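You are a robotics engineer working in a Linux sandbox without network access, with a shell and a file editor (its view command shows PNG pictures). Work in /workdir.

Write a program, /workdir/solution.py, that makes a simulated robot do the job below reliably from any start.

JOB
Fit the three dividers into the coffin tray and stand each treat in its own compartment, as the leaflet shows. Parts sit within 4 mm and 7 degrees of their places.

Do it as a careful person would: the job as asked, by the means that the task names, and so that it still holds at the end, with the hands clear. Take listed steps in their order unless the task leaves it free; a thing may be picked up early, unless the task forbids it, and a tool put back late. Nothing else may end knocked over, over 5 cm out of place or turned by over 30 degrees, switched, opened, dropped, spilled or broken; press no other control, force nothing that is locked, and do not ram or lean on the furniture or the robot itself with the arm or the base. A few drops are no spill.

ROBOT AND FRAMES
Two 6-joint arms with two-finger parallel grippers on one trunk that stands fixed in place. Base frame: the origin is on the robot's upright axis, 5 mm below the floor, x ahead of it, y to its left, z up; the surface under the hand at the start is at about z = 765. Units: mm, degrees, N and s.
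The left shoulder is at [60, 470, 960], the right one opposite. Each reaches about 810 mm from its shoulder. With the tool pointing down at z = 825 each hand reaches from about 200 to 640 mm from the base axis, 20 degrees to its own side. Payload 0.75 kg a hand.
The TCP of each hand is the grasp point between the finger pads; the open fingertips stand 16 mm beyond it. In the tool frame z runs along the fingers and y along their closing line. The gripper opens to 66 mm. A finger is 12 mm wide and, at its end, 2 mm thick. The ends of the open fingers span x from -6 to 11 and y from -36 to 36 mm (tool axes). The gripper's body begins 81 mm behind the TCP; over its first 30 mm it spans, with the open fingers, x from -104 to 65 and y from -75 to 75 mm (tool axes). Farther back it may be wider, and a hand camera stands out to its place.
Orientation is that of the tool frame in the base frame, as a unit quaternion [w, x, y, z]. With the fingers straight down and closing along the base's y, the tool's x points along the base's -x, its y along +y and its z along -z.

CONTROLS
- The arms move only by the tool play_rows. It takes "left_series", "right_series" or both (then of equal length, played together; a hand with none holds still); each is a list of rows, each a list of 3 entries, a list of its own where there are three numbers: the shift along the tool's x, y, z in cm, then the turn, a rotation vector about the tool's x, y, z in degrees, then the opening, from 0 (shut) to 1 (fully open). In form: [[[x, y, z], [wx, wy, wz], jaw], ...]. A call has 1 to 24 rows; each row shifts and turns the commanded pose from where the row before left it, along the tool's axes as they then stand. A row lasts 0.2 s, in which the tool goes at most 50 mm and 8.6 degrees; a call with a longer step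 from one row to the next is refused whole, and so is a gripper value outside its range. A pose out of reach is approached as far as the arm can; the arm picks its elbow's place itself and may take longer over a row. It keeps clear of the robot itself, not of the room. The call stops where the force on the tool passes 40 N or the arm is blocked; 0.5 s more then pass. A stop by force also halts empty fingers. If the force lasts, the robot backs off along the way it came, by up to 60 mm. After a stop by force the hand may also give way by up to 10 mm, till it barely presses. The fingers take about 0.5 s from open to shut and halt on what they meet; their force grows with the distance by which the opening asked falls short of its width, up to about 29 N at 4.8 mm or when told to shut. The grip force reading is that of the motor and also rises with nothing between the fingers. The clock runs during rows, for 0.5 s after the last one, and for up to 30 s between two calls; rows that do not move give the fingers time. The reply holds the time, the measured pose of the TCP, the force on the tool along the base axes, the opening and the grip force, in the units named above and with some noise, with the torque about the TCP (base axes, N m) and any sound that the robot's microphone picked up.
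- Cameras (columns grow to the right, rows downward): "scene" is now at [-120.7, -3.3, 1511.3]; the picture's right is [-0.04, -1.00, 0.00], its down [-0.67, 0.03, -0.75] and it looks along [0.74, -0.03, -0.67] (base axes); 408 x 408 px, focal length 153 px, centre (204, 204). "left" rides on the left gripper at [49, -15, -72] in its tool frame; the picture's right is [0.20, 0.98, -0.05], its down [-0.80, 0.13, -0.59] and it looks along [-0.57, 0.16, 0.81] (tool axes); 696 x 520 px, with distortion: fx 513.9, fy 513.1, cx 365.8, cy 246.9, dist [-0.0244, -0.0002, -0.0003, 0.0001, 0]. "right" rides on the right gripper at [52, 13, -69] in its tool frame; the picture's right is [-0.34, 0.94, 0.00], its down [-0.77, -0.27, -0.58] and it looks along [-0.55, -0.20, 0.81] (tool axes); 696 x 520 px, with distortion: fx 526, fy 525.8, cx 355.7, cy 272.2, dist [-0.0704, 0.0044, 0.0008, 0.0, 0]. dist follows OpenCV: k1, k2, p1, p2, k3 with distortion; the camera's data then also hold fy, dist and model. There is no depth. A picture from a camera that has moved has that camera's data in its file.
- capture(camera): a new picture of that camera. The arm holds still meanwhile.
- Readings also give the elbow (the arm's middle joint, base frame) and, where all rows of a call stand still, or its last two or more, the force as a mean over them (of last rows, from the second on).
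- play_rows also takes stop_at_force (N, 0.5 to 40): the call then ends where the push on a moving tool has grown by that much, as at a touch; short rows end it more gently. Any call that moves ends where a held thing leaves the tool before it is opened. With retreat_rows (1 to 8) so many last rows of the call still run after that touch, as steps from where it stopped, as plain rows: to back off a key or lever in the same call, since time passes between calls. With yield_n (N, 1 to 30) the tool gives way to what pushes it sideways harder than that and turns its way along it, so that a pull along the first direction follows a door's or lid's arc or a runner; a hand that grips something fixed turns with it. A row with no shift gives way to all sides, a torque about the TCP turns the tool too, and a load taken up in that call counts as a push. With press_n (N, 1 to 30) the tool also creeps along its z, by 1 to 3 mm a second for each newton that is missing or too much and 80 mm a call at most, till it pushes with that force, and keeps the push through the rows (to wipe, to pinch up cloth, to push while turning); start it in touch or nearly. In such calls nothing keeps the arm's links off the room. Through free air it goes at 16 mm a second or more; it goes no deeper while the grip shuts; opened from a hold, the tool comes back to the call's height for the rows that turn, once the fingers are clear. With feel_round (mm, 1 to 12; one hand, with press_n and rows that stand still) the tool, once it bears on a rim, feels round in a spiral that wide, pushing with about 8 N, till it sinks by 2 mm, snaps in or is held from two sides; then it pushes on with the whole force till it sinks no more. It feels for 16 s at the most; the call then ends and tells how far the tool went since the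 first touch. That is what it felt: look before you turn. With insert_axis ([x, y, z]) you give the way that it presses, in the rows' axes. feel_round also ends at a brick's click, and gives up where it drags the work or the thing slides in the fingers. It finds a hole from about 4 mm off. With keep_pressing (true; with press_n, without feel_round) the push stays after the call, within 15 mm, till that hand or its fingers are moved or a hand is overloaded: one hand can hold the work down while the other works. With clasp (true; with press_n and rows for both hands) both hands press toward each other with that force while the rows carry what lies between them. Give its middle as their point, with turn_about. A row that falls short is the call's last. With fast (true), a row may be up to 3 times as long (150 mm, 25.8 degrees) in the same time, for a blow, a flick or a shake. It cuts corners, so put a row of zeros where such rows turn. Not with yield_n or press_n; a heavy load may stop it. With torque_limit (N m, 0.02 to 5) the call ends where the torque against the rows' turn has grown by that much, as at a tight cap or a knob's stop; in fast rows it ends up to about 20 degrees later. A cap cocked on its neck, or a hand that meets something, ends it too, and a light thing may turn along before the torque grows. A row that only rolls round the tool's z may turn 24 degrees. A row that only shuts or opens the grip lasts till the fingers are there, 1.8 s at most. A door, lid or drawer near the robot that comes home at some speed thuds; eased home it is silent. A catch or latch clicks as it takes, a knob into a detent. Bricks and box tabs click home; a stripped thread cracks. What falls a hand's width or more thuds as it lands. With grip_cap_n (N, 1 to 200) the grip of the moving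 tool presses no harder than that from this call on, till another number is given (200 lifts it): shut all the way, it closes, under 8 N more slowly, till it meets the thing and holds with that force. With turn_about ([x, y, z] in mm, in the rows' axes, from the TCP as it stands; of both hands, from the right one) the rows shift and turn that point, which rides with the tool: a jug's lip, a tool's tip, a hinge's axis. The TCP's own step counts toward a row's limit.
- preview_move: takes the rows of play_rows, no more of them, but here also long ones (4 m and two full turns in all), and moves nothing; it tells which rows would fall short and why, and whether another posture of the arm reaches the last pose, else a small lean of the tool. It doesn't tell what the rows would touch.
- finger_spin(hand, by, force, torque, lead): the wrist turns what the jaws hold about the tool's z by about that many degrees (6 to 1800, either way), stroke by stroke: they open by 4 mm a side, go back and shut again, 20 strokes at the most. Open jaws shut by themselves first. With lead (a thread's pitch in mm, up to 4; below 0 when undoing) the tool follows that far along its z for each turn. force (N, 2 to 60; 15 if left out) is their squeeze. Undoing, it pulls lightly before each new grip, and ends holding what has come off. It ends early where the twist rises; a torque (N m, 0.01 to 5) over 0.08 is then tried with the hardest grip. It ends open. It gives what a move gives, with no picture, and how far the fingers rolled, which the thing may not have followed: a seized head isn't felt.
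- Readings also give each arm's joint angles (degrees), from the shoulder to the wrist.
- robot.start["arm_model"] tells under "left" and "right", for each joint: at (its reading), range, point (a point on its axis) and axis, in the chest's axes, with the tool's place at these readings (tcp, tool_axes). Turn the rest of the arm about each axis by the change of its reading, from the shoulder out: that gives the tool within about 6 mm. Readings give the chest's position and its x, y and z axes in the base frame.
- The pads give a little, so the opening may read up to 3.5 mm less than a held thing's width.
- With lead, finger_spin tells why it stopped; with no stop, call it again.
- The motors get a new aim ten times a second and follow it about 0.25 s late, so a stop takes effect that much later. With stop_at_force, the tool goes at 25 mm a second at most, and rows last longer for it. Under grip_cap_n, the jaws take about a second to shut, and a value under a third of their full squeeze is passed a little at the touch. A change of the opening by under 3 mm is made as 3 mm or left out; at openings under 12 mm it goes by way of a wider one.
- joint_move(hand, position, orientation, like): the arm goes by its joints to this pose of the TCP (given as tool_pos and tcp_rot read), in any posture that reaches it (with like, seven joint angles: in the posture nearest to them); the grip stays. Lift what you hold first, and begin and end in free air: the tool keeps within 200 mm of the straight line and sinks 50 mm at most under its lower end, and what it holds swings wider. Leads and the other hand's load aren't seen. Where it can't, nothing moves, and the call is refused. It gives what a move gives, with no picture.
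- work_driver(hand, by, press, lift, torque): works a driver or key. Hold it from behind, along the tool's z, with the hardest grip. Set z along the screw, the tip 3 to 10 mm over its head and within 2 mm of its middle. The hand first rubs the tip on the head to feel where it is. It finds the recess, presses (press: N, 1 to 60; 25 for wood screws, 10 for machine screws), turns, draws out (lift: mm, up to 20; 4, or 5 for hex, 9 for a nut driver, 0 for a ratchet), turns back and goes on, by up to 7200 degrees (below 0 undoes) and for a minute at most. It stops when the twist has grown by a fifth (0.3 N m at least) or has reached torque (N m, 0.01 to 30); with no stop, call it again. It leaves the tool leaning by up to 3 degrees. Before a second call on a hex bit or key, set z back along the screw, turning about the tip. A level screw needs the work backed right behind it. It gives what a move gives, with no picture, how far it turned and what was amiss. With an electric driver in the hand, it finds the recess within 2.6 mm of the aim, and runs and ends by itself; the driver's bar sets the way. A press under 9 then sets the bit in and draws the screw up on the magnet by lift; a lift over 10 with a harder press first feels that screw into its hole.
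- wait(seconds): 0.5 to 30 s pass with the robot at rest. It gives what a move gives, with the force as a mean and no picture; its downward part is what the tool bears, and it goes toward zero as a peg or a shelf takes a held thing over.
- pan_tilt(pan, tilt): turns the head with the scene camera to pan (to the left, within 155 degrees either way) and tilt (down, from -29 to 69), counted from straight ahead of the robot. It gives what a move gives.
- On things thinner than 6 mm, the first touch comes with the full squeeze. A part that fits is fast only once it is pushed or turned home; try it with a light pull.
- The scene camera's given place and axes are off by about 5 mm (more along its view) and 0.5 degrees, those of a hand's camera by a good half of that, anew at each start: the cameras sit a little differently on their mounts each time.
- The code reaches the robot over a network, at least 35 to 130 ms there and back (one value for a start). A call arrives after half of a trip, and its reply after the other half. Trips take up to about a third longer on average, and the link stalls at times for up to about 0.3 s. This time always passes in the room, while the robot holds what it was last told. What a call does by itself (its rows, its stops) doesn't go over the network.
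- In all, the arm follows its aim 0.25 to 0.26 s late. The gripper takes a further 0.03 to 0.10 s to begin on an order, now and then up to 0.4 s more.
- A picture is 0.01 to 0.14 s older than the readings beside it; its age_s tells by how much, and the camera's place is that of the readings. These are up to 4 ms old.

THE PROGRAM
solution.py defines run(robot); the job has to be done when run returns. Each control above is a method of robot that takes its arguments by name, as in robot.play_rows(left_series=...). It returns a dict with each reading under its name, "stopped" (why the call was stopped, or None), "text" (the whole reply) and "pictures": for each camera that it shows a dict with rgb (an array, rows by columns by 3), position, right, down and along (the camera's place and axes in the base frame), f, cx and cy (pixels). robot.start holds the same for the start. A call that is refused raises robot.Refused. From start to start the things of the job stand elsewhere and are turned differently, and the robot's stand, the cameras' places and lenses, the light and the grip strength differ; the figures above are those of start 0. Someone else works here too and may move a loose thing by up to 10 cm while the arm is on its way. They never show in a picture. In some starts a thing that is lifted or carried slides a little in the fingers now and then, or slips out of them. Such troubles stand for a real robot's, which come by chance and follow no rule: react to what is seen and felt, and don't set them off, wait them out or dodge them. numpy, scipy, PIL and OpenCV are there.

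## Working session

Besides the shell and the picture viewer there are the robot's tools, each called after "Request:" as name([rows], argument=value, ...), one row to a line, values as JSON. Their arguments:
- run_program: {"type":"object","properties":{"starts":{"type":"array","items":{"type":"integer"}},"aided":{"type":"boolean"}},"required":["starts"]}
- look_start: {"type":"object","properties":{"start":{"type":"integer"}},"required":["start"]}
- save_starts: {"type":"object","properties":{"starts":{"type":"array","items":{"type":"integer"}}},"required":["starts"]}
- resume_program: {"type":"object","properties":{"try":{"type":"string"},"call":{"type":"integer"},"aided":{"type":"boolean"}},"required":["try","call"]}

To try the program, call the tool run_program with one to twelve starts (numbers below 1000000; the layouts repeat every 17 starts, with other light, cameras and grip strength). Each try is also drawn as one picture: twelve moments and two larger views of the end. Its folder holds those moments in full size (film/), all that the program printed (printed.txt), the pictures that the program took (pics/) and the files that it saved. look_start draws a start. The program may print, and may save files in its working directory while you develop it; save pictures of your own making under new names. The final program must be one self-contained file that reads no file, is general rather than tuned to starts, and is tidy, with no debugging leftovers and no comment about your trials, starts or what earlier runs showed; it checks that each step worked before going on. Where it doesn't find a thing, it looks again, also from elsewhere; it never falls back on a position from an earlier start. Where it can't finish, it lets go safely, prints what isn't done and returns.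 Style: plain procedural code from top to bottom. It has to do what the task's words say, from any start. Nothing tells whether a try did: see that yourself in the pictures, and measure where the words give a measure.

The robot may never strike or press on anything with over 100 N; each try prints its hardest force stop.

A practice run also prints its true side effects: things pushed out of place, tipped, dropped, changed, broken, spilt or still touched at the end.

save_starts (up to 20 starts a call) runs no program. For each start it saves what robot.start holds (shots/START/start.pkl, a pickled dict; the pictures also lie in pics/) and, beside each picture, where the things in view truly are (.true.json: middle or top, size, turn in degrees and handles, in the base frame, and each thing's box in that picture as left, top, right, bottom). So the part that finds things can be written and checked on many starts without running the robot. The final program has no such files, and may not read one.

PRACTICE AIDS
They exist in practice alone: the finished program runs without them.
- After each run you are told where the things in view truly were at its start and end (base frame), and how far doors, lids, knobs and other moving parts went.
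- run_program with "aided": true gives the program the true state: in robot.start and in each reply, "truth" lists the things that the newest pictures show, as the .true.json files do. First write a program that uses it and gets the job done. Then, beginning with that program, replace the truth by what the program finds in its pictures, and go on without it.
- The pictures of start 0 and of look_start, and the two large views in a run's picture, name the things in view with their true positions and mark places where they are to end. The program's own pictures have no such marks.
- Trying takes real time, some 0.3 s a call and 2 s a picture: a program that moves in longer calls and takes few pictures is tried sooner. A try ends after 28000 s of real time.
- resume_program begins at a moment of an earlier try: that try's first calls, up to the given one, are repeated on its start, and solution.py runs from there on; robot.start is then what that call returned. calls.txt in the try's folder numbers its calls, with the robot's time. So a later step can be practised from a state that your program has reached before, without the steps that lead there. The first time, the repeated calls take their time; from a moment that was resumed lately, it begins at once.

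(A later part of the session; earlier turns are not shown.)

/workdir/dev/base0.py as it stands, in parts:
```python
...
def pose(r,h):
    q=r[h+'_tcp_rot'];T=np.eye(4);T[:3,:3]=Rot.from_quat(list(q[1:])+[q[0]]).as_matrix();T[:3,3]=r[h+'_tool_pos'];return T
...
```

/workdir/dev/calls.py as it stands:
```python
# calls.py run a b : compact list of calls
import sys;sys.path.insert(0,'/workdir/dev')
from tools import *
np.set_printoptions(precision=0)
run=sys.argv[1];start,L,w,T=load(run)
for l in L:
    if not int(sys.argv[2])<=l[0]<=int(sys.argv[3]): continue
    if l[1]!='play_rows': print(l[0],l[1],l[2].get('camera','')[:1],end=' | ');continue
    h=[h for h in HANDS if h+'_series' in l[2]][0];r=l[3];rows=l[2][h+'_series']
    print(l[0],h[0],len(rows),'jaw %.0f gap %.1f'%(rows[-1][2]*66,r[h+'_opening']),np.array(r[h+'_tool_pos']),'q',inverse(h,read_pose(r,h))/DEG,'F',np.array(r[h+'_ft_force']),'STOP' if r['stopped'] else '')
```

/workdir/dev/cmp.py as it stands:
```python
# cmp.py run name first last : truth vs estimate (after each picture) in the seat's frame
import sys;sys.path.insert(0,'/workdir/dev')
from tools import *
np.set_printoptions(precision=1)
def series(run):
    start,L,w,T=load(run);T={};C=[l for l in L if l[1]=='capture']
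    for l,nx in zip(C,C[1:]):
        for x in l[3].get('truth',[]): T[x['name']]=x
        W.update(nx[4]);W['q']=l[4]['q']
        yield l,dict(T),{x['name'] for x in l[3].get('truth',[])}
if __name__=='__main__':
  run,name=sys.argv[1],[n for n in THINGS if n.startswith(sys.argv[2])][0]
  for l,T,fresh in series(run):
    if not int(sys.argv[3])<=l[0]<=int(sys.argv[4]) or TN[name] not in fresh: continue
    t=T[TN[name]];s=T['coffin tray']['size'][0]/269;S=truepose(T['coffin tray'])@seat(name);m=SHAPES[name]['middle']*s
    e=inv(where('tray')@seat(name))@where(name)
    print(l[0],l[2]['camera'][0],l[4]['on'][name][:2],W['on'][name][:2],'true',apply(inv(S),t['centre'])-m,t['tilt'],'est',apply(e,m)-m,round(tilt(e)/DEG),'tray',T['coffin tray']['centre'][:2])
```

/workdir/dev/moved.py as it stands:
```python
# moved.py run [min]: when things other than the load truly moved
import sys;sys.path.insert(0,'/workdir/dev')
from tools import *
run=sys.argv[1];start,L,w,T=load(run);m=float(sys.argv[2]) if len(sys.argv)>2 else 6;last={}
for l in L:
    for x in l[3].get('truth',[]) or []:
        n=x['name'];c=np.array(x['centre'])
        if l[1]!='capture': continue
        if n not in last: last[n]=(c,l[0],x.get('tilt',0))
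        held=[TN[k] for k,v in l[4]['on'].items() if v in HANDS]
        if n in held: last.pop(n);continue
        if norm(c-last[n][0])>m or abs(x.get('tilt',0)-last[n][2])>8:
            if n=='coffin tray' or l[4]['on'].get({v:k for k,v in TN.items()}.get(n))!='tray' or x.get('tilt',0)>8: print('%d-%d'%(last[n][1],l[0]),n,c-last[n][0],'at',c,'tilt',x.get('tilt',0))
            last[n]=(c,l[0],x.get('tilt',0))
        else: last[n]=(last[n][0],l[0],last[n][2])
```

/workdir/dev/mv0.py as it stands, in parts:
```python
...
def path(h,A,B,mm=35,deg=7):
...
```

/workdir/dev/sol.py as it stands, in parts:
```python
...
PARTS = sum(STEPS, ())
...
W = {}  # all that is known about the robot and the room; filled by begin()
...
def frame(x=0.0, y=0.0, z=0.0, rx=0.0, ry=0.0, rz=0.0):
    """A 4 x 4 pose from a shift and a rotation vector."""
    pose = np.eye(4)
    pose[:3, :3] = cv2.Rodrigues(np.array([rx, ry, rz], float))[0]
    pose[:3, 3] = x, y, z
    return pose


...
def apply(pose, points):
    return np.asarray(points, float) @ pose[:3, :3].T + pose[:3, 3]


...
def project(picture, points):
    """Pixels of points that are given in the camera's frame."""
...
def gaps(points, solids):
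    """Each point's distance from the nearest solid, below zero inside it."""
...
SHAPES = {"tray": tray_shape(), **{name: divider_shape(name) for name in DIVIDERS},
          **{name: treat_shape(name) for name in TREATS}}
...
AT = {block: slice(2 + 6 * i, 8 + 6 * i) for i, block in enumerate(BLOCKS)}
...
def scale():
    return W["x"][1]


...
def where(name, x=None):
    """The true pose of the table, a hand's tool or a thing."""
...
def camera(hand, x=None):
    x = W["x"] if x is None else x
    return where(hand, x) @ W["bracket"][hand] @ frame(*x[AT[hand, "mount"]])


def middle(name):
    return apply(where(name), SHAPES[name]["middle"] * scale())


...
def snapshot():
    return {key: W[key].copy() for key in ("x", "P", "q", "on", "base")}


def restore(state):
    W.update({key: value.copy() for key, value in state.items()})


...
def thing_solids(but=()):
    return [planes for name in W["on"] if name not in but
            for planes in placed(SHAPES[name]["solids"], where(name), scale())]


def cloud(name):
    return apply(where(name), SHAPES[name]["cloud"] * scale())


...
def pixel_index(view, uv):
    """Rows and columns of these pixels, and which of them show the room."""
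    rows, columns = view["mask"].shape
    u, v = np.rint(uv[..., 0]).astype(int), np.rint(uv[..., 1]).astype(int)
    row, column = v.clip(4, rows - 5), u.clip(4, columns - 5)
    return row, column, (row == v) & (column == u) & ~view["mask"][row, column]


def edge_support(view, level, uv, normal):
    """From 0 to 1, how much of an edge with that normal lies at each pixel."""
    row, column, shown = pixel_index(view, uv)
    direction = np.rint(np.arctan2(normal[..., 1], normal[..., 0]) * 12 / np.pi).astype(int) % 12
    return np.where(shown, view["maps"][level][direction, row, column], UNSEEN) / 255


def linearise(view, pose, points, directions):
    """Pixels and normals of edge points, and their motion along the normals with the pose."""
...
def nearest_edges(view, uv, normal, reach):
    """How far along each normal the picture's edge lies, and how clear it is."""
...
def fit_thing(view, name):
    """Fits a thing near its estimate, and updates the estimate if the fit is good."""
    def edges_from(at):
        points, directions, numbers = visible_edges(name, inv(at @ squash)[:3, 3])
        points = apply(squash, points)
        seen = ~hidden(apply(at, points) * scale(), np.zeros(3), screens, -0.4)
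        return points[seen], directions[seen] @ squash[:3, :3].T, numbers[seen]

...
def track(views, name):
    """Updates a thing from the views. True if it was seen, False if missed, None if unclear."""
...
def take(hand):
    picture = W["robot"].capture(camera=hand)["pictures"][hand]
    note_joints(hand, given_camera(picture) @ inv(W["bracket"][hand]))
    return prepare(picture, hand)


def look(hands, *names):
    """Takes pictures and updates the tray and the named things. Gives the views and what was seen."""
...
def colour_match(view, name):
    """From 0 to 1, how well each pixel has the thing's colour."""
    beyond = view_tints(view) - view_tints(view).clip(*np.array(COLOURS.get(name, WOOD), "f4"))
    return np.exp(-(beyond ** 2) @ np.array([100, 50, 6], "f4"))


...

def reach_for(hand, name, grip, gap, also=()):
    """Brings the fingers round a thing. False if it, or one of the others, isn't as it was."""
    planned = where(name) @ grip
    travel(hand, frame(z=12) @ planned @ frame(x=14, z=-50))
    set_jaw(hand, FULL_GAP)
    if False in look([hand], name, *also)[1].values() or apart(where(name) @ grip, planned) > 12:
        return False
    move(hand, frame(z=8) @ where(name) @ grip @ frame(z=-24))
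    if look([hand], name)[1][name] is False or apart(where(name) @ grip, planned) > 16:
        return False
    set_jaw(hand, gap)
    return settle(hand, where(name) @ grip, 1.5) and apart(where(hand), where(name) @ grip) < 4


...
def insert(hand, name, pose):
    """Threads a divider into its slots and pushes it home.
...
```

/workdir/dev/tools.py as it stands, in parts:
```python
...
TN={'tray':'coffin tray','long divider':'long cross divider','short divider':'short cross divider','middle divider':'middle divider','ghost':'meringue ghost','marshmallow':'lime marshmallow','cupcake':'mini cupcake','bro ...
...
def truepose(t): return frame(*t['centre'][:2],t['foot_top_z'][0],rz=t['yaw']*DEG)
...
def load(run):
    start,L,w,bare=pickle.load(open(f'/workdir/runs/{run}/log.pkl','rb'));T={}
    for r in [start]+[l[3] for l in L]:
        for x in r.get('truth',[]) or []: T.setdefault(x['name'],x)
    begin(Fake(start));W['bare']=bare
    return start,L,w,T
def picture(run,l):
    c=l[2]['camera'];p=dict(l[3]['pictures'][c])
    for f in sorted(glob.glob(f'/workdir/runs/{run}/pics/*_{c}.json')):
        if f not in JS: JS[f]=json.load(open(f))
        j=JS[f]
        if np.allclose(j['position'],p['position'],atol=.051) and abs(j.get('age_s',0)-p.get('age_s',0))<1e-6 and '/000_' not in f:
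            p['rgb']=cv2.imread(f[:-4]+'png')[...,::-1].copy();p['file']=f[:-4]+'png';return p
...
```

```bash
cd /workdir && python3 dev/moved.py 025_start78; python3 dev/cmp.py 025_start78 cup 300 335; echo; python3 dev/cmp.py 025_start70 gho 225 260;  python3 dev/calls.py 025_start70 234 248; echo; python3 dev/cmp.py 025_start80 bro 505 530;  python3 dev/calls.py 025_start80 508 525
```

```text
39-39 cantaloupe chunk [  2. -39.   1.] at [845. 240. 810.] tilt 2
39-39 cantaloupe chunk [ 8. 70.  1.] at [853. 310. 811.] tilt 3
39-39 cantaloupe chunk [ -3. -47. -28.] at [850. 263. 783.] tilt 1
41-41 cantaloupe chunk [ 4. 43.  1.] at [854. 306. 784.] tilt 0
41-41 cantaloupe chunk [ -1. -83.   0.] at [853. 223. 784.] tilt 1
36-41 strawberry [24. 76.  2.] at [867. 342. 837.] tilt 68
49-49 cantaloupe chunk [-3. 40. -1.] at [850. 263. 783.] tilt 1
49-50 cantaloupe chunk [ 28. -85.  27.] at [878. 178. 810.] tilt 5
52-53 cantaloupe chunk [-25.  45. -26.] at [853. 223. 784.] tilt 1
53-53 cantaloupe chunk [-3. 40. -1.] at [850. 263. 783.] tilt 1
53-56 cantaloupe chunk [  3. -40.   1.] at [853. 223. 784.] tilt 1
56-56 cantaloupe chunk [-3. 40. -1.] at [850. 263. 783.] tilt 1
57-57 cantaloupe chunk [ 28. -85.  27.] at [878. 178. 810.] tilt 5
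57-59 cantaloupe chunk [-28.  85. -27.] at [850. 263. 783.] tilt 1
59-59 cantaloupe chunk [ 28. -85.  27.] at [878. 178. 810.] tilt 5
60-60 cantaloupe chunk [-25. 132.   1.] at [853. 310. 811.] tilt 3
60-63 cantaloupe chunk [  25. -132.   -1.] at [878. 178. 810.] tilt 5
63-63 cantaloupe chunk [-25. 132.   1.] at [853. 310. 811.] tilt 3
63-64 cantaloupe chunk [  25. -132.   -1.] at [878. 178. 810.] tilt 5
64-64 cantaloupe chunk [-25. 132.   1.] at [853. 310. 811.] tilt 3
64-66 cantaloupe chunk [  25. -132.   -1.] at [878. 178. 810.] tilt 5
66-66 cantaloupe chunk [-24. 128. -26.] at [854. 306. 784.] tilt 0
66-67 cantaloupe chunk [  24. -128.   26.] at [878. 178. 810.] tilt 5
67-67 cantaloupe chunk [-24. 128. -26.] at [854. 306. 784.] tilt 0
67-72 cantaloupe chunk [  24. -128.   26.] at [878. 178. 810.] tilt 5
72-73 cantaloupe chunk [-33.  62.   0.] at [845. 240. 810.] tilt 2
73-73 cantaloupe chunk [ 11. -30.   1.] at [856. 210. 811.] tilt 2
80-80 blueberry [  0. -13.   0.] at [832. 282. 827.] tilt 11
80-82 blueberry [ 0. 13.  0.] at [832. 295. 827.] tilt 16
82-82 blueberry [  0. -13.   0.] at [832. 282. 827.] tilt 11
73-93 cantaloupe chunk [-11.  30.  -1.] at [845. 240. 810.] tilt 2
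93-93 cantaloupe chunk [ 33. -62.   0.] at [878. 178. 810.] tilt 5
41-93 strawberry [-24. -76.  -2.] at [843. 266. 835.] tilt 97
96-96 cantaloupe chunk [-35. 101.  -1.] at [843. 279. 809.] tilt 11
96-97 cantaloupe chunk [  35. -101.    1.] at [878. 178. 810.] tilt 5
97-97 cantaloupe chunk [-35. 101.  -1.] at [843. 279. 809.] tilt 11
97-103 cantaloupe chunk [  35. -101.    1.] at [878. 178. 810.] tilt 5
103-103 cantaloupe chunk [-35. 101.  -1.] at [843. 279. 809.] tilt 11
103-104 cantaloupe chunk [  35. -101.    1.] at [878. 178. 810.] tilt 5
104-104 cantaloupe chunk [-35. 101.  -1.] at [843. 279. 809.] tilt 11
104-106 cantaloupe chunk [  35. -101.    1.] at [878. 178. 810.] tilt 5
106-106 cantaloupe chunk [-35. 101.  -1.] at [843. 279. 809.] tilt 11
106-106 blueberry [ 0. 13.  0.] at [832. 295. 827.] tilt 16
106-107 cantaloupe chunk [  35. -101.    1.] at [878. 178. 810.] tilt 5
106-107 blueberry [  0. -13.   0.] at [832. 282. 827.] tilt 11
107-107 cantaloupe chunk [-35. 101.  -1.] at [843. 279. 809.] tilt 11
107-107 blueberry [ 0. 13.  0.] at [832. 295. 827.] tilt 16
107-109 cantaloupe chunk [  35. -101.    1.] at [878. 178. 810.] tilt 5
107-109 blueberry [  0. -13.   0.] at [832. 282. 827.] tilt 11
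109-109 cantaloupe chunk [-35. 101.  -1.] at [843. 279. 809.] tilt 11
109-109 blueberry [ 0. 13.  0.] at [832. 295. 827.] tilt 16
109-110 cantaloupe chunk [  35. -101.    1.] at [878. 178. 810.] tilt 5
109-110 blueberry [  0. -13.   0.] at [832. 282. 827.] tilt 11
110-110 cantaloupe chunk [-35. 101.  -1.] at [843. 279. 809.] tilt 11
110-110 blueberry [ 0. 13.  0.] at [832. 295. 827.] tilt 16
110-113 cantaloupe chunk [  35. -101.    1.] at [878. 178. 810.] tilt 5
110-113 blueberry [  0. -13.   0.] at [832. 282. 827.] tilt 11
117-123 blueberry [ 17. -75.   3.] at [849. 207. 830.] tilt 2
123-123 blueberry [-11.  36.  -1.] at [838. 243. 829.] tilt 2
117-123 cantaloupe chunk [-22.  32.   1.] at [856. 210. 811.] tilt 2
123-123 cantaloupe chunk [-11.  30.  -1.] at [845. 240. 810.] tilt 2
123-127 blueberry [-6. 52. -2.] at [832. 295. 827.] tilt 16
127-127 blueberry [  0. -13.   0.] at [832. 282. 827.] tilt 11
127-130 blueberry [ 0. 13.  0.] at [832. 295. 827.] tilt 16
130-130 blueberry [  0. -13.   0.] at [832. 282. 827.] tilt 11
123-130 cantaloupe chunk [-2. 39. -1.] at [843. 279. 809.] tilt 11
130-130 cantaloupe chunk [10. 31.  2.] at [853. 310. 811.] tilt 3
130-132 blueberry [ 0. 13.  0.] at [832. 295. 827.] tilt 16
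132-132 blueberry [  0. -13.   0.] at [832. 282. 827.] tilt 11
130-132 cantaloupe chunk [-10. -31.  -2.] at [843. 279. 809.] tilt 11
132-132 cantaloupe chunk [10. 31.  2.] at [853. 310. 811.] tilt 3
132-142 cantaloupe chunk [  25. -132.   -1.] at [878. 178. 810.] tilt 5
142-142 cantaloupe chunk [-28.  85. -27.] at [850. 263. 783.] tilt 1
142-143 cantaloupe chunk [ 28. -85.  27.] at [878. 178. 810.] tilt 5
143-143 cantaloupe chunk [-28.  85. -27.] at [850. 263. 783.] tilt 1
143-145 cantaloupe chunk [ 28. -85.  27.] at [878. 178. 810.] tilt 5
145-145 cantaloupe chunk [-28.  85. -27.] at [850. 263. 783.] tilt 1
145-145 cantaloupe chunk [ 3. 47. 28.] at [853. 310. 811.] tilt 3
145-146 cantaloupe chunk [  25. -132.   -1.] at [878. 178. 810.] tilt 5
146-146 cantaloupe chunk [-28.  85. -27.] at [850. 263. 783.] tilt 1
146-146 cantaloupe chunk [ 3. 47. 28.] at [853. 310. 811.] tilt 3
146-151 cantaloupe chunk [  25. -132.   -1.] at [878. 178. 810.] tilt 5
93-151 strawberry [ 25. -17.  -2.] at [868. 249. 833.] tilt 103
152-154 cantaloupe chunk [-33.  62.   0.] at [845. 240. 810.] tilt 2
154-154 cantaloupe chunk [ 33. -62.   0.] at [878. 178. 810.] tilt 5
154-154 cantaloupe chunk [-25. 132.   1.] at [853. 310. 811.] tilt 3
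154-155 cantaloupe chunk [ -8. -70.  -1.] at [845. 240. 810.] tilt 2
155-155 cantaloupe chunk [ 33. -62.   0.] at [878. 178. 810.] tilt 5
155-155 cantaloupe chunk [-25. 132.   1.] at [853. 310. 811.] tilt 3
155-159 cantaloupe chunk [  25. -132.   -1.] at [878. 178. 810.] tilt 5
159-159 cantaloupe chunk [-25. 132.   1.] at [853. 310. 811.] tilt 3
159-159 cantaloupe chunk [  1.  -4. -27.] at [854. 306. 784.] tilt 0
159-160 cantaloupe chunk [  24. -128.   26.] at [878. 178. 810.] tilt 5
160-160 cantaloupe chunk [-25. 132.   1.] at [853. 310. 811.] tilt 3
160-160 cantaloupe chunk [  1.  -4. -27.] at [854. 306. 784.] tilt 0
160-162 cantaloupe chunk [  24. -128.   26.] at [878. 178. 810.] tilt 5
162-162 cantaloupe chunk [-24. 128. -26.] at [854. 306. 784.] tilt 0
162-162 cantaloupe chunk [-1.  4. 27.] at [853. 310. 811.] tilt 3
162-163 cantaloupe chunk [  25. -132.   -1.] at [878. 178. 810.] tilt 5
163-163 cantaloupe chunk [-24. 128. -26.] at [854. 306. 784.] tilt 0
163-163 cantaloupe chunk [-1.  4. 27.] at [853. 310. 811.] tilt 3
163-165 cantaloupe chunk [  25. -132.   -1.] at [878. 178. 810.] tilt 5
165-165 cantaloupe chunk [-24. 128. -26.] at [854. 306. 784.] tilt 0
165-165 cantaloupe chunk [-1.  4. 27.] at [853. 310. 811.] tilt 3
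165-166 cantaloupe chunk [  25. -132.   -1.] at [878. 178. 810.] tilt 5
166-166 cantaloupe chunk [-24. 128. -26.] at [854. 306. 784.] tilt 0
166-166 cantaloupe chunk [-1.  4. 27.] at [853. 310. 811.] tilt 3
132-171 blueberry [  6. -39.   2.] at [838. 243. 829.] tilt 2
166-171 cantaloupe chunk [ -8. -70.  -1.] at [845. 240. 810.] tilt 2
171-171 cantaloupe chunk [ 11. -30.   1.] at [856. 210. 811.] tilt 2
152-171 strawberry [-25.  17.   2.] at [843. 266. 835.] tilt 97
171-172 cantaloupe chunk [-11.  30.  -1.] at [845. 240. 810.] tilt 2
172-172 cantaloupe chunk [ 11. -30.   1.] at [856. 210. 811.] tilt 2
223-223 blueberry [-6. 39. -2.] at [832. 282. 827.] tilt 11
172-223 cantaloupe chunk [-11.  30.  -1.] at [845. 240. 810.] tilt 2
223-224 blueberry [  6. -39.   2.] at [838. 243. 829.] tilt 2
224-224 blueberry [-6. 39. -2.] at [832. 282. 827.] tilt 11
224-228 blueberry [  6. -39.   2.] at [838. 243. 829.] tilt 2
228-228 cantaloupe chunk [  8. -17. -26.] at [853. 223. 784.] tilt 1
228-229 cantaloupe chunk [-8. 17. 26.] at [845. 240. 810.] tilt 2
229-229 cantaloupe chunk [  8. -17. -26.] at [853. 223. 784.] tilt 1
237-237 blueberry [-6. 39. -2.] at [832. 282. 827.] tilt 11
237-238 blueberry [  6. -39.   2.] at [838. 243. 829.] tilt 2
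238-238 blueberry [ 11. -36.   1.] at [849. 207. 830.] tilt 2
238-238 blueberry [-17.  75.  -3.] at [832. 282. 827.] tilt 11
229-258 cantaloupe chunk [ 25. -45.  26.] at [878. 178. 810.] tilt 5
238-259 blueberry [ 17. -75.   3.] at [849. 207. 830.] tilt 2
258-259 cantaloupe chunk [-33.  62.   0.] at [845. 240. 810.] tilt 2
262-263 blueberry [-11.  36.  -1.] at [838. 243. 829.] tilt 2
263-263 blueberry [ 11. -36.   1.] at [849. 207. 830.] tilt 2
263-270 blueberry [-11.  36.  -1.] at [838. 243. 829.] tilt 2
270-270 blueberry [ 11. -36.   1.] at [849. 207. 830.] tilt 2
270-271 blueberry [-11.  36.  -1.] at [838. 243. 829.] tilt 2
271-271 blueberry [-6. 39. -2.] at [832. 282. 827.] tilt 11
309-313 mini cupcake [ 40. -77.   0.] at [389. -79. 791.] tilt 0
271-351 blueberry [ 17. -75.   3.] at [849. 207. 830.] tilt 2
351-351 blueberry [-11.  36.  -1.] at [838. 243. 829.] tilt 2
263-351 cantaloupe chunk [ 11. -30.   1.] at [856. 210. 811.] tilt 2
351-351 cantaloupe chunk [-11.  30.  -1.] at [845. 240. 810.] tilt 2
351-352 blueberry [ 11. -36.   1.] at [849. 207. 830.] tilt 2
352-352 blueberry [-11.  36.  -1.] at [838. 243. 829.] tilt 2
351-352 cantaloupe chunk [ 11. -30.   1.] at [856. 210. 811.] tilt 2
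352-352 cantaloupe chunk [-11.  30.  -1.] at [845. 240. 810.] tilt 2
352-355 blueberry [ 11. -36.   1.] at [849. 207. 830.] tilt 2
355-355 blueberry [-11.  36.  -1.] at [838. 243. 829.] tilt 2
352-355 cantaloupe chunk [ 11. -30.   1.] at [856. 210. 811.] tilt 2
355-355 cantaloupe chunk [-11.  30.  -1.] at [845. 240. 810.] tilt 2
355-356 blueberry [ 11. -36.   1.] at [849. 207. 830.] tilt 2
356-356 blueberry [-11.  36.  -1.] at [838. 243. 829.] tilt 2
355-356 cantaloupe chunk [ 11. -30.   1.] at [856. 210. 811.] tilt 2
356-356 cantaloupe chunk [-11.  30.  -1.] at [845. 240. 810.] tilt 2
356-372 blueberry [ 11. -36.   1.] at [849. 207. 830.] tilt 2
372-372 blueberry [-11.  36.  -1.] at [838. 243. 829.] tilt 2
356-372 cantaloupe chunk [ 11. -30.   1.] at [856. 210. 811.] tilt 2
372-372 cantaloupe chunk [-11.  30.  -1.] at [845. 240. 810.] tilt 2
372-373 blueberry [ 11. -36.   1.] at [849. 207. 830.] tilt 2
373-373 blueberry [-11.  36.  -1.] at [838. 243. 829.] tilt 2
372-373 cantaloupe chunk [ 11. -30.   1.] at [856. 210. 811.] tilt 2
373-373 cantaloupe chunk [-11.  30.  -1.] at [845. 240. 810.] tilt 2
373-393 cantaloupe chunk [ 33. -62.   0.] at [878. 178. 810.] tilt 5
394-394 blueberry [-6. 39. -2.] at [832. 282. 827.] tilt 11
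394-399 blueberry [  6. -39.   2.] at [838. 243. 829.] tilt 2
399-399 blueberry [-6. 39. -2.] at [832. 282. 827.] tilt 11
399-400 blueberry [  6. -39.   2.] at [838. 243. 829.] tilt 2
400-400 blueberry [-6. 39. -2.] at [832. 282. 827.] tilt 11
400-409 blueberry [  6. -39.   2.] at [838. 243. 829.] tilt 2
409-409 blueberry [-6. 39. -2.] at [832. 282. 827.] tilt 11
409-410 blueberry [  6. -39.   2.] at [838. 243. 829.] tilt 2
410-410 blueberry [-6. 39. -2.] at [832. 282. 827.] tilt 11
410-430 blueberry [  6. -39.   2.] at [838. 243. 829.] tilt 2
430-430 blueberry [-6. 39. -2.] at [832. 282. 827.] tilt 11
430-433 blueberry [  6. -39.   2.] at [838. 243. 829.] tilt 2
433-433 blueberry [-6. 39. -2.] at [832. 282. 827.] tilt 11
433-434 blueberry [  6. -39.   2.] at [838. 243. 829.] tilt 2
434-434 blueberry [-6. 39. -2.] at [832. 282. 827.] tilt 11
434-444 blueberry [  6. -39.   2.] at [838. 243. 829.] tilt 2
444-444 blueberry [-6. 39. -2.] at [832. 282. 827.] tilt 11
444-445 blueberry [  6. -39.   2.] at [838. 243. 829.] tilt 2
445-445 blueberry [-6. 39. -2.] at [832. 282. 827.] tilt 11
303 l ta ta true [  78.2 -171.3   -9.5] 0 est [  79.2 -172.1   -9.3] 0 tray [486.0, 76.0]
304 r ta ta true [  78.2 -171.3   -9.5] 0 est [  79.6 -171.    -8.8] 0 tray [486.0, 76.0]
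309 r ta ta true [  78.2 -171.3   -9.5] 0 est [  79.6 -171.2   -8.7] 0 tray [486.0, 76.0]
313 l ta ta true [ 156.6 -134.    -9.5] 0 est [  79.5 -171.1   -8.7] 0 tray [486.0, 76.0]
315 l ta ta true [ 156.6 -134.    -9.5] 0 est [  82.2 -171.2   -4.3] 0 tray [486.0, 76.0]
326 r ta ta true [ 156.6 -134.    -9.5] 0 est [  82.2 -171.2   -4.3] 0 tray [486.0, 76.0]
329 r ta ta true [ 156.6 -134.    -9.5] 0 est [  82.3 -171.3   -4.3] 0 tray [486.0, 76.0]
332 r ta ta true [ 156.6 -134.    -9.5] 0 est [ 157.4 -137.    -4.2] 0 tray [486.0, 76.0]
335 s ta ta true [ 156.6 -134.    -9.5] 0 est [ 157.4 -137.    -4.2] 0 tray [486.0, 76.0]

231 r le le true [ 2.3  2.1 41.7] 2 est [ 1.   0.  43.6] 0 tray [546.0, -50.0]
232 l le le true [ 2.3  2.1 41.7] 2 est [ 1.7  1.5 40.4] 2 tray [546.0, -50.0]
235 r le le true [0.9 0.4 6.7] 0 est [-0.  -0.5  5.9] 0 tray [546.0, -50.0]
236 l le tr true [0.9 0.4 6.7] 0 est [ 0.1 -0.7  0. ] 0 tray [546.0, -50.0]
247 r tr tr true [ 2.9 -0.   0.7] 0 est [ 0.1 -0.7  0. ] 0 tray [546.0, -50.0]
248 l tr tr true [ 2.9 -0.   0.7] 0 est [ 2.2 -0.9 -0.4] 0 tray [546.0, -50.0]
252 l tr tr true [ 2.9 -0.   0.7] 0 est [ 2.2 -0.9 -0.4] 0 tray [546.0, -50.0]
255 l tr tr true [ 2.9 -0.   0.7] 0 est [ 2.2 -0.9 -0.4] 0 tray [546.0, -50.0]
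257 l tr tr true [ 2.9 -0.   0.7] 0 est [ 2.2 -0.9 -0.4] 0 tray [546.0, -50.0]
234 l 6 jaw 0 gap 30.3 [557.  56. 810.] q [-43.  57.  50.  12.  52. -33.] F [-0. -0.  1.] 
235 capture r | 236 capture l | 237 l 2 jaw 0 gap 30.3 [556.  56. 805.] q [-43.  57.  50.  12.  51. -33.] F [ 2. -2.  2.] 
238 l 2 jaw 0 gap 30.3 [557.  55. 807.] q [-43.  57.  50.  12.  52. -32.] F [-7.  6.  1.] 
239 l 4 jaw 0 gap 30.3 [559.  55. 803.] q [-43.  57.  49.  12.  51. -33.] F [ 2. -2.  5.] 
240 l 2 jaw 0 gap 30.3 [556.  57. 805.] q [-43.  57.  50.  12.  51. -33.] F [ 7. -6. -4.] 
241 l 2 jaw 0 gap 30.3 [556.  57. 805.] q [-43.  57.  51.  12.  51. -33.] F [-2.  2. -3.] 
242 l 4 jaw 0 gap 30.3 [556.  56. 803.] q [-43.  57.  50.  12.  51. -33.] F [-4.  3.  3.] 
243 l 3 jaw 0 gap 30.3 [557.  56. 805.] q [-43.  57.  50.  12.  51. -33.] F [-5.  4.  1.] 
244 l 3 jaw 41 gap 41.3 [557.  56. 804.] q [-43.  57.  50.  12.  51. -33.] F [-2.  1. -0.] 
245 l 14 jaw 41 gap 41.3 [537.  59. 880.] q [-44.  47.  55.  12.  56. -32.] F [ 8. -6. -1.] 
246 l 2 jaw 66 gap 66.0 [538.  59. 879.] q [-44.  47.  55.  12.  56. -32.] F [ 4. -4. -0.] 
247 capture r | 248 capture l | 
509 l ri ri true [1.4 1.2 6. ] 2 est [0.9 0.1 5.5] 0 tray [531.0, 8.0]
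510 r ri tr true [1.4 1.2 6. ] 2 est [-0.7  0.9  0. ] 0 tray [531.0, 8.0]
524 l tr tr true [-1.4  3.5  0. ] 0 est [-0.7  0.9  0. ] 0 tray [531.0, 8.0]
525 r tr tr true [-1.4  3.5  0. ] 0 est [-2.4  2.8  0.4] 0 tray [531.0, 8.0]
529 l tr tr true [-1.4  3.5  0. ] 0 est [-2.1  2.9  0.4] 0 tray [531.0, 8.0]
508 r 2 jaw 0 gap 33.1 [504.  12. 807.] q [ 52.  60.  45. -20.  55.  51.] F [-7. -7. -0.] 
509 capture l | 510 capture r | 511 r 2 jaw 0 gap 33.1 [503.  14. 806.] q [ 52.  60.  44. -19.  55.  51.] F [-4. -3.  1.] 
512 r 2 jaw 0 gap 33.1 [504.  14. 806.] q [ 52.  60.  44. -19.  55.  51.] F [-5. -8.  0.] 
513 r 2 jaw 0 gap 33.1 [504.  13. 802.] q [ 52.  60.  44. -20.  54.  51.] F [-4. -5.  2.] 
514 r 2 jaw 0 gap 33.1 [505.  17. 808.] q [ 52.  60.  43. -19.  55.  51.] F [-2. -1. -3.] 
515 r 5 jaw 0 gap 33.1 [503.  15. 798.] q [ 52.  60.  45. -20.  53.  51.] F [6. 8. 1.] 
516 r 3 jaw 0 gap 29.9 [504.  13. 803.] q [ 52.  60.  45. -19.  54.  51.] F [ 5.  8. -3.] 
517 r 2 jaw 0 gap 29.9 [505.  13. 804.] q [ 52.  60.  45. -19.  53.  51.] F [-3. -4.  1.] 
518 r 2 jaw 0 gap 29.9 [505.  13. 805.] q [ 52.  60.  45. -19.  54.  51.] F [-5. -6.  1.] 
519 r 4 jaw 0 gap 29.9 [505.  14. 801.] q [ 52.  61.  44. -19.  54.  51.] F [-1. -1.  1.] 
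520 r 3 jaw 0 gap 29.9 [506.  15. 804.] q [ 52.  61.  44. -19.  54.  51.] F [-6. -7.  1.] 
521 r 3 jaw 45 gap 45.0 [507.  15. 804.] q [ 52.  61.  44. -20.  54.  51.] F [ 4.  5. -1.] 
522 r 14 jaw 45 gap 45.0 [484.  12. 877.] q [ 54.  50.  50. -19.  58.  51.] F [ 6.  9. -1.] 
523 r 2 jaw 66 gap 65.9 [483.  12. 877.] q [ 54.  50.  50. -19.  58.  51.] F [ 7.  8. -1.] 
524 capture l | 525 capture r | 
```

```bash
cd /workdir && cat dev/moved.py; python3 dev/show.py 025_start78 cup 1 2 313 315; cat dev/tools.py
```

```text
# moved.py run [min]: when things other than the load truly moved
import sys;sys.path.insert(0,'/workdir/dev')
from tools import *
run=sys.argv[1];start,L,w,T=load(run);m=float(sys.argv[2]) if len(sys.argv)>2 else 6;last={}
for l in L:
    for x in l[3].get('truth',[]) or []:
        n=x['name'];c=np.array(x['centre'])
        if l[1]!='capture': continue
        if n not in last: last[n]=(c,l[0],x.get('tilt',0))
        held=[TN[k] for k,v in l[4]['on'].items() if v in HANDS]
        if n in held: last.pop(n);continue
        if norm(c-last[n][0])>m or abs(x.get('tilt',0)-last[n][2])>8:
            if n=='coffin tray' or l[4]['on'].get({v:k for k,v in TN.items()}.get(n))!='tray' or x.get('tilt',0)>8: print('%d-%d'%(last[n][1],l[0]),n,c-last[n][0],'at',c,'tilt',x.get('tilt',0))
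            last[n]=(c,l[0],x.get('tilt',0))
        else: last[n]=(last[n][0],l[0],last[n][2])
import sys,pickle,json,time,glob
sys.path.insert(0,'/workdir/dev')
import numpy as np,cv2,sol
from sol import *
np.set_printoptions(precision=2,suppress=True,linewidth=200)
TN={'tray':'coffin tray','long divider':'long cross divider','short divider':'short cross divider','middle divider':'middle divider','ghost':'meringue ghost','marshmallow':'lime marshmallow','cupcake':'mini cupcake','brownie':'cobweb brownie','pumpkin':'pumpkin cake'}
RUNS=('004_start0','004_start1','004_start3','004_start6','004_start14')
class Fake:
    def __init__(s,start): s.start=start
def draw(pic,uv,good=None,im=None):
    im=pic['rgb'][...,::-1].copy() if im is None else im
    for i,p in enumerate(uv): cv2.circle(im,(int(p[0]*8),int(p[1]*8)),8,(0,255,0) if good is None or good[i] else (255,0,255),-1,cv2.LINE_AA,3)
    return im
def tile(ims,cols,sc,out='/workdir/v/a.png',flip=True,labels=None):
    ims=[cv2.resize(i[::-1,::-1] if flip else i,None,fx=sc,fy=sc,interpolation=cv2.INTER_AREA) for i in ims]
    for im,l in zip(ims,labels or []): cv2.putText(im,str(l),(3,14),0,.5,(0,255,255),1)
    while len(ims)%cols: ims.append(ims[0]*0)
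    cv2.imwrite(out,np.vstack([np.hstack(ims[i:i+cols]) for i in range(0,len(ims),cols)]))
def truepose(t): return frame(*t['centre'][:2],t['foot_top_z'][0],rz=t['yaw']*DEG)
def oldviews(run):
    L=pickle.load(open(f'/workdir/runs/{run}/log.pkl','rb'));T={};out=[]
    for t,r in L:
        for x in r.get('truth',[]): T[x['name']]=x
    for t,r in L:
        if t[0]!='cap': last=(t,r)
        elif t[1]!='scene': out.append((t[1],r['pictures'][t[1]],last[1],last[0]))
    return out,T,L[0][1]
def shot_truth(i):
    t={}
    for c in ('scene','left','right'):
        for x in json.load(open(f'/workdir/shots/{i%17}/pics/000_{c}.true.json'))['things']: t.setdefault(x['name'],x)
    return t
SURVEYS=['007_start%d'%i for i in (0,1,2,3)]+['008_start21']+['007_start%d'%i for i in (5,6,7,8)]+['008_start%d'%i for i in range(26,34)]
def load(run):
    start,L,w,bare=pickle.load(open(f'/workdir/runs/{run}/log.pkl','rb'));T={}
    for r in [start]+[l[3] for l in L]:
        for x in r.get('truth',[]) or []: T.setdefault(x['name'],x)
    begin(Fake(start));W['bare']=bare
    return start,L,w,T
def picture(run,l):
    c=l[2]['camera'];p=dict(l[3]['pictures'][c])
    for f in sorted(glob.glob(f'/workdir/runs/{run}/pics/*_{c}.json')):
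        if f not in JS: JS[f]=json.load(open(f))
        j=JS[f]
        if np.allclose(j['position'],p['position'],atol=.051) and abs(j.get('age_s',0)-p.get('age_s',0))<1e-6 and '/000_' not in f:
            p['rgb']=cv2.imread(f[:-4]+'png')[...,::-1].copy();p['file']=f[:-4]+'png';return p
JS={}
```

View /workdir/v/a.png

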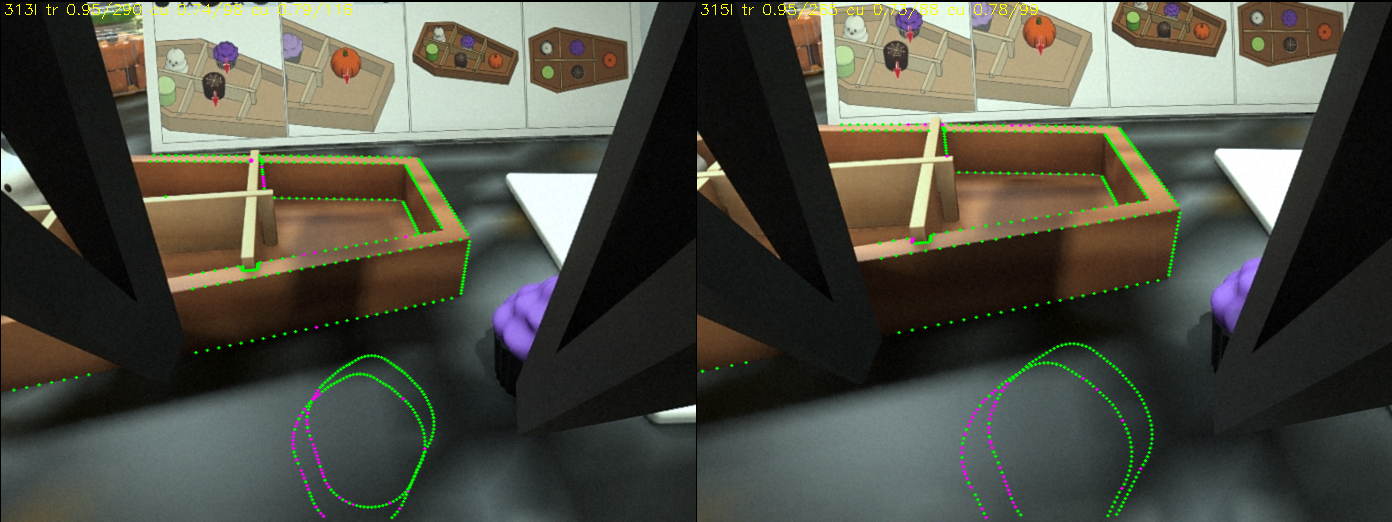

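```bash
cd /workdir && sed -i "s/        if l\[1\]!='capture': continue/        if l[1]!='capture' or n not in list(TN.values())+['white serving slab','divider holder']: continue/" dev/moved.py && cat > dev/t_absent.py <<'EOF'
# true vs false tracks in the looks before a pick
import sys;sys.path.insert(0,'/workdir/dev')
from tools import *
out=[];rng=np.random.default_rng(1);of=sol.fit_edges;last={}
def fe(view,pose,prior,edges_from,roughness=0.):
    f=of(view,pose,prior,edges_from,roughness)
    if f:
        at=pose@frame(*f['shift']);p,d,_=edges_from(at)
        if len(p):
            uv,n,_=linearise(view,at,p,d);sh=pixel_index(view,uv)[2];slack=max(1.0, roughness * view["f"] / norm(pose[:3, 3]))
            if sh.any():
                c=nearest_edges(view,uv[sh],n[sh],2*slack)[1];t=nearest_edges(view,uv[sh],np.c_[n[sh,1],-n[sh,0]],2*slack)[1]
                last['s']=[edge_support(view,k,uv,n)[sh].mean() for k in (2,3,4)]+[c.mean(),(c-t).mean(),np.mean(c/(1-c)>2.5*t/(1-t))]
    return f
sol.fit_edges=fe
for run in sys.argv[2:]:
    start,L,w,T=load(run)
    for l in L:
        if l[1]!='capture' or 'reach_for' not in l[3]['stack'] or 'pick' not in l[3]['stack']: continue
        h=l[2]['camera'];p=picture(run,l);W.update(pickle.loads(pickle.dumps(l[4])));W['robot'].capture=lambda camera:{'pictures':{h:p}}
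        views,_=look([h]);ahead=apply(where(h),[0,0,55]);name=min(PARTS,key=lambda n:norm(cloud(n)-ahead,axis=1).min())
        t=[x for x in l[3]['truth'] if x['name']==TN[name]]
        if not t: continue
        ok=norm(apply(inv(where('tray')),middle(name))-apply(inv(truepose(([x for x in l[3]['truth'] if x['name']=='coffin tray'] or [T['coffin tray']])[0])),t[0]['centre']))<50
        s=snapshot()
        for false in (0,1):
            restore(s)
            if false:
                for _ in range(30):
                    a=rng.uniform(0,7);pose=frame(45*np.cos(a),45*np.sin(a))@where(name)
                    if gaps(apply(pose,SHAPES[name]['cloud']),thing_solids()).min()>6: break
                W['base'][name]=inv(where(W['on'][name]))@pose@inv(frame(*W['x'][AT[name]]))
            last.clear();r=track(views,name)
            row,col,sh=pixel_index(views[0],project(views[0],apply(inv(camera(h))@where(name),SHAPES[name]['core']*scale())))
            out.append((run,l[0],name,bool(false or not ok),r,last.get('s'),colour_match(views[0],name)[row,col][sh].mean() if sh.any() else np.nan))
pickle.dump(out,open(sys.argv[1],'wb'))
EOF
(OMP_NUM_THREADS=1 python3 dev/t_absent.py /tmp/a.pkl 025_start{69,70,71,72,73,74} & OMP_NUM_THREADS=1 python3 dev/t_absent.py /tmp/b.pkl 025_start{75,76,77,78,79,80}; wait) 2>&1 | tail; cat > /tmp/s.py <<'EOF'
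import pickle,numpy as np
np.set_printoptions(precision=2,suppress=True,linewidth=200)
o=pickle.load(open('/tmp/a.pkl','rb'))+pickle.load(open('/tmp/b.pkl','rb'))
for n in sorted({x[2] for x in o}):
    for f in (False,True):
        a=[x for x in o if x[2]==n and x[3]==f];s=np.array([x[5]+[x[6]] for x in a if x[4] and x[5]])
        print(n[:5],'false' if f else 'true ',[sum(x[4] is v for x in a) for v in (True,None,False)],(np.nanmax(s,0) if f else np.nanmin(s,0)) if len(s) else '',np.nanmedian(s,0) if len(s) else '')
EOF
python3 /tmp/s.py
```

```text
brown true  [32, 0, 0] [0.67 0.58 0.46 0.86 0.41 0.85 0.84] [0.91 0.87 0.75 0.99 0.53 0.98 1.  ]
brown false [3, 12, 17] [0.46 0.28 0.2  0.74 0.16 0.59 0.62] [0.34 0.21 0.16 0.67 0.14 0.44 0.62]
cupca true  [32, 0, 0] [0.65 0.38 0.23 0.89 0.13 0.83 1.  ] [0.79 0.58 0.38 0.98 0.25 0.95 1.  ]
cupca false [16, 10, 10] [0.82 0.68 0.48 0.97 0.27 0.94 1.  ] [0.31 0.18 0.11 0.61 0.08 0.44 0.  ]
ghost true  [34, 0, 0] [0.59 0.46 0.33 0.77 0.39 0.84 1.  ] [0.74 0.64 0.51 0.9  0.52 0.94 1.  ]
ghost false [1, 11, 22] [0.23 0.15 0.09 0.52 0.06 0.37 1.  ] [0.23 0.15 0.09 0.52 0.06 0.37 1.  ]
long  true  [26, 0, 0] [0.74 0.63 0.55 0.87 0.47 0.84 0.51] [0.85 0.76 0.68 0.93 0.63 0.92 0.99]
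long  false [7, 2, 17] [0.83 0.77 0.7  0.9  0.6  0.9  1.  ] [0.74 0.68 0.61 0.81 0.58 0.85 1.  ]
marsh true  [28, 0, 0] [0.78 0.74 0.69 0.93 0.36 0.9  0.52] [0.85 0.82 0.78 0.97 0.6  0.98 1.  ]
marsh false [2, 12, 16] [0.41 0.28 0.19 0.61 0.24 0.67 0.31] [0.37 0.24 0.16 0.59 0.21 0.61 0.31]
middl true  [35, 1, 0] [0.76 0.66 0.53 0.88 0.54 0.82 0.73] [0.86 0.79 0.68 0.96 0.65 0.96 0.99]
middl false [7, 3, 26] [0.86 0.74 0.64 0.96 0.71 0.99 1.  ] [0.79 0.68 0.55 0.85 0.62 0.91 1.  ]
pumpk true  [28, 0, 0] [0.77 0.69 0.56 0.96 0.41 0.92 0.36] [0.84 0.79 0.67 0.98 0.45 1.   0.67]
pumpk false [7, 4, 17] [0.85 0.82 0.77 0.98 0.48 0.98 0.83] [0.37 0.22 0.12 0.6  0.26 0.65 0.01]
short true  [34, 0, 0] [0.74 0.57 0.48 0.87 0.5  0.82 0.64] [0.86 0.77 0.68 0.94 0.64 0.93 1.  ]
short false [8, 2, 24] [0.85 0.75 0.67 0.93 0.59 0.91 1.  ] [0.78 0.68 0.61 0.84 0.5  0.86 1.  ]
```

```bash
cd /workdir && cat > dev/t_support.py <<'EOF'
# level-2 support of all good fits
import sys;sys.path.insert(0,'/workdir/dev')
from tools import *
out=[];of=sol.fit_edges;last={}
def fe(view,pose,prior,edges_from,roughness=0.):
    f=of(view,pose,prior,edges_from,roughness)
    if f:
        at=pose@frame(*f['shift']);p,d,_=edges_from(at)
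        if len(p):
            uv,n,_=linearise(view,at,p,d);sh=pixel_index(view,uv)[2]
            f['s']=edge_support(view,2,uv,n)[sh].mean() if sh.any() else np.nan
    return f
sol.fit_edges=fe
for run in sys.argv[2:]:
    start,L,w,T=load(run);C=[l for l in L if l[1]=='capture' and l[2]['camera']!='scene']
    for l,nx in list(zip(C,C[1:]))[8::3]:
        h=l[2]['camera'];p=picture(run,l);W.update(pickle.loads(pickle.dumps(l[4])));W['robot'].capture=lambda camera:{'pictures':{h:p}}
        v=take(h)
        for n in list(W['on']):
            f=fit_thing(v,n)
            if f: out.append((run,l[0],n,W['on'][n],f['quality'],f.get('s',np.nan),len(f['good'])))
pickle.dump(out,open(sys.argv[1],'wb'))
EOF
(OMP_NUM_THREADS=1 python3 dev/t_support.py /tmp/a.pkl 025_start{69,70,71,72,73,74} 015_start5{1,2,3,4,5,6} & OMP_NUM_THREADS=1 python3 dev/t_support.py /tmp/b.pkl 025_start{75,76,77,78,79,80} 015_start{57,58,59,60,61,62}; wait) 2>&1 | tail -5; cat > /tmp/s.py <<'EOF'
import pickle,numpy as np
np.set_printoptions(precision=2,suppress=True,linewidth=200)
o=pickle.load(open('/tmp/a.pkl','rb'))+pickle.load(open('/tmp/b.pkl','rb'))
for n in sorted({x[2] for x in o}):
    for c in (('table',),('tray',),('left','right')):
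        s=np.array([x[5] for x in o if x[2]==n and x[3] in c and x[4]>.6])
        if len(s): print(n[:5],c[0],len(s),np.nanpercentile(s,[0,1,5,50]),(s<.45).sum(),(s<.4).sum(),'poor',sum(x[2]==n and x[3] in c and x[4]<=.6 for x in o))
EOF
python3 /tmp/s.py
```

```text
brown table 195 [0.59 0.66 0.74 0.9 ] 0 0 poor 7
brown tray 58 [0.25 0.49 0.7  0.8 ] 1 1 poor 2
brown left 44 [0.62 0.62 0.62 0.77] 0 0 poor 0
cupca table 151 [0.14 0.25 0.64 0.81] 3 3 poor 2
cupca tray 116 [0.52 0.61 0.66 0.79] 0 0 poor 0
cupca left 44 [0.19 0.21 0.38 0.77] 3 3 poor 1
ghost table 94 [0.58 0.61 0.66 0.81] 0 0 poor 10
ghost tray 174 [0.56 0.63 0.79 0.87] 0 0 poor 1
ghost left 42 [0.7  0.7  0.72 0.83] 0 0 poor 2
long  table 32 [0.72 0.72 0.74 0.82] 0 0 poor 0
long  tray 617 [0.51 0.65 0.73 0.83] 0 0 poor 5
long  left 103 [0.62 0.63 0.66 0.79] 0 0 poor 4
marsh table 117 [0.7  0.71 0.77 0.86] 0 0 poor 6
marsh tray 137 [0.63 0.69 0.73 0.85] 0 0 poor 0
marsh left 34 [0.51 0.57 0.73 0.84] 0 0 poor 0
middl table 212 [0.41 0.43 0.6  0.77] 3 0 poor 12
middl tray 311 [0.45 0.57 0.67 0.79] 1 0 poor 2
middl left 100 [0.61 0.65 0.7  0.81] 0 0 poor 6
pumpk table 238 [0.53 0.62 0.74 0.85] 0 0 poor 6
pumpk tray 25 [0.76 0.77 0.79 0.84] 0 0 poor 0
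pumpk left 38 [0.74 0.75 0.76 0.83] 0 0 poor 1
short table 124 [0.64 0.65 0.73 0.83] 0 0 poor 6
short tray 390 [0.52 0.63 0.72 0.83] 0 0 poor 1
short left 154 [0.59 0.62 0.66 0.78] 0 0 poor 5
tray table 946 [0.42 0.59 0.69 0.81] 2 0 poor 2
```

```bash
cd /workdir && python3 - <<'EOF'
import pickle
o=pickle.load(open('/tmp/a.pkl','rb'))+pickle.load(open('/tmp/b.pkl','rb'))
for x in o:
    if x[4]>.6 and x[5]<.45: print(x[:4],'%.2f %.2f %d'%x[4:])
EOF
```

```text
('025_start69', 365, 'brownie', 'tray') 0.62 0.25 82
('025_start70', 108, 'middle divider', 'table') 0.63 0.41 60
('025_start70', 307, 'cupcake', 'left') 0.77 0.24 111
('025_start72', 118, 'middle divider', 'table') 0.69 0.43 39
('025_start74', 64, 'tray', 'table') 0.62 0.44 81
('015_start53', 344, 'cupcake', 'table') 0.79 0.14 111
('015_start56', 174, 'middle divider', 'tray') 0.65 0.45 139
('025_start77', 354, 'cupcake', 'right') 0.68 0.34 44
('025_start78', 293, 'cupcake', 'right') 0.63 0.19 93
('025_start78', 315, 'cupcake', 'table') 0.72 0.19 89
('025_start78', 332, 'cupcake', 'table') 0.77 0.31 117
('025_start80', 106, 'middle divider', 'table') 0.69 0.43 35
('015_start57', 67, 'tray', 'table') 0.70 0.42 37
```

```bash
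cd /workdir && python3 dev/show.py 025_start70 cup .7 3 307 && cp v/a.png v/1.png && python3 dev/show.py 025_start77 cup .7 3 354 && cp v/a.png v/2.png && python3 dev/show.py 025_start78 cup .7 3 293 && cp v/a.png v/3.png && python3 - <<'EOF'
import cv2,numpy as np
cv2.imwrite('/workdir/v/a.png',np.hstack([cv2.imread(f'/workdir/v/{i}.png')[:,:487] for i in (1,2,3)]))
EOF
```

```text
(no output)
```

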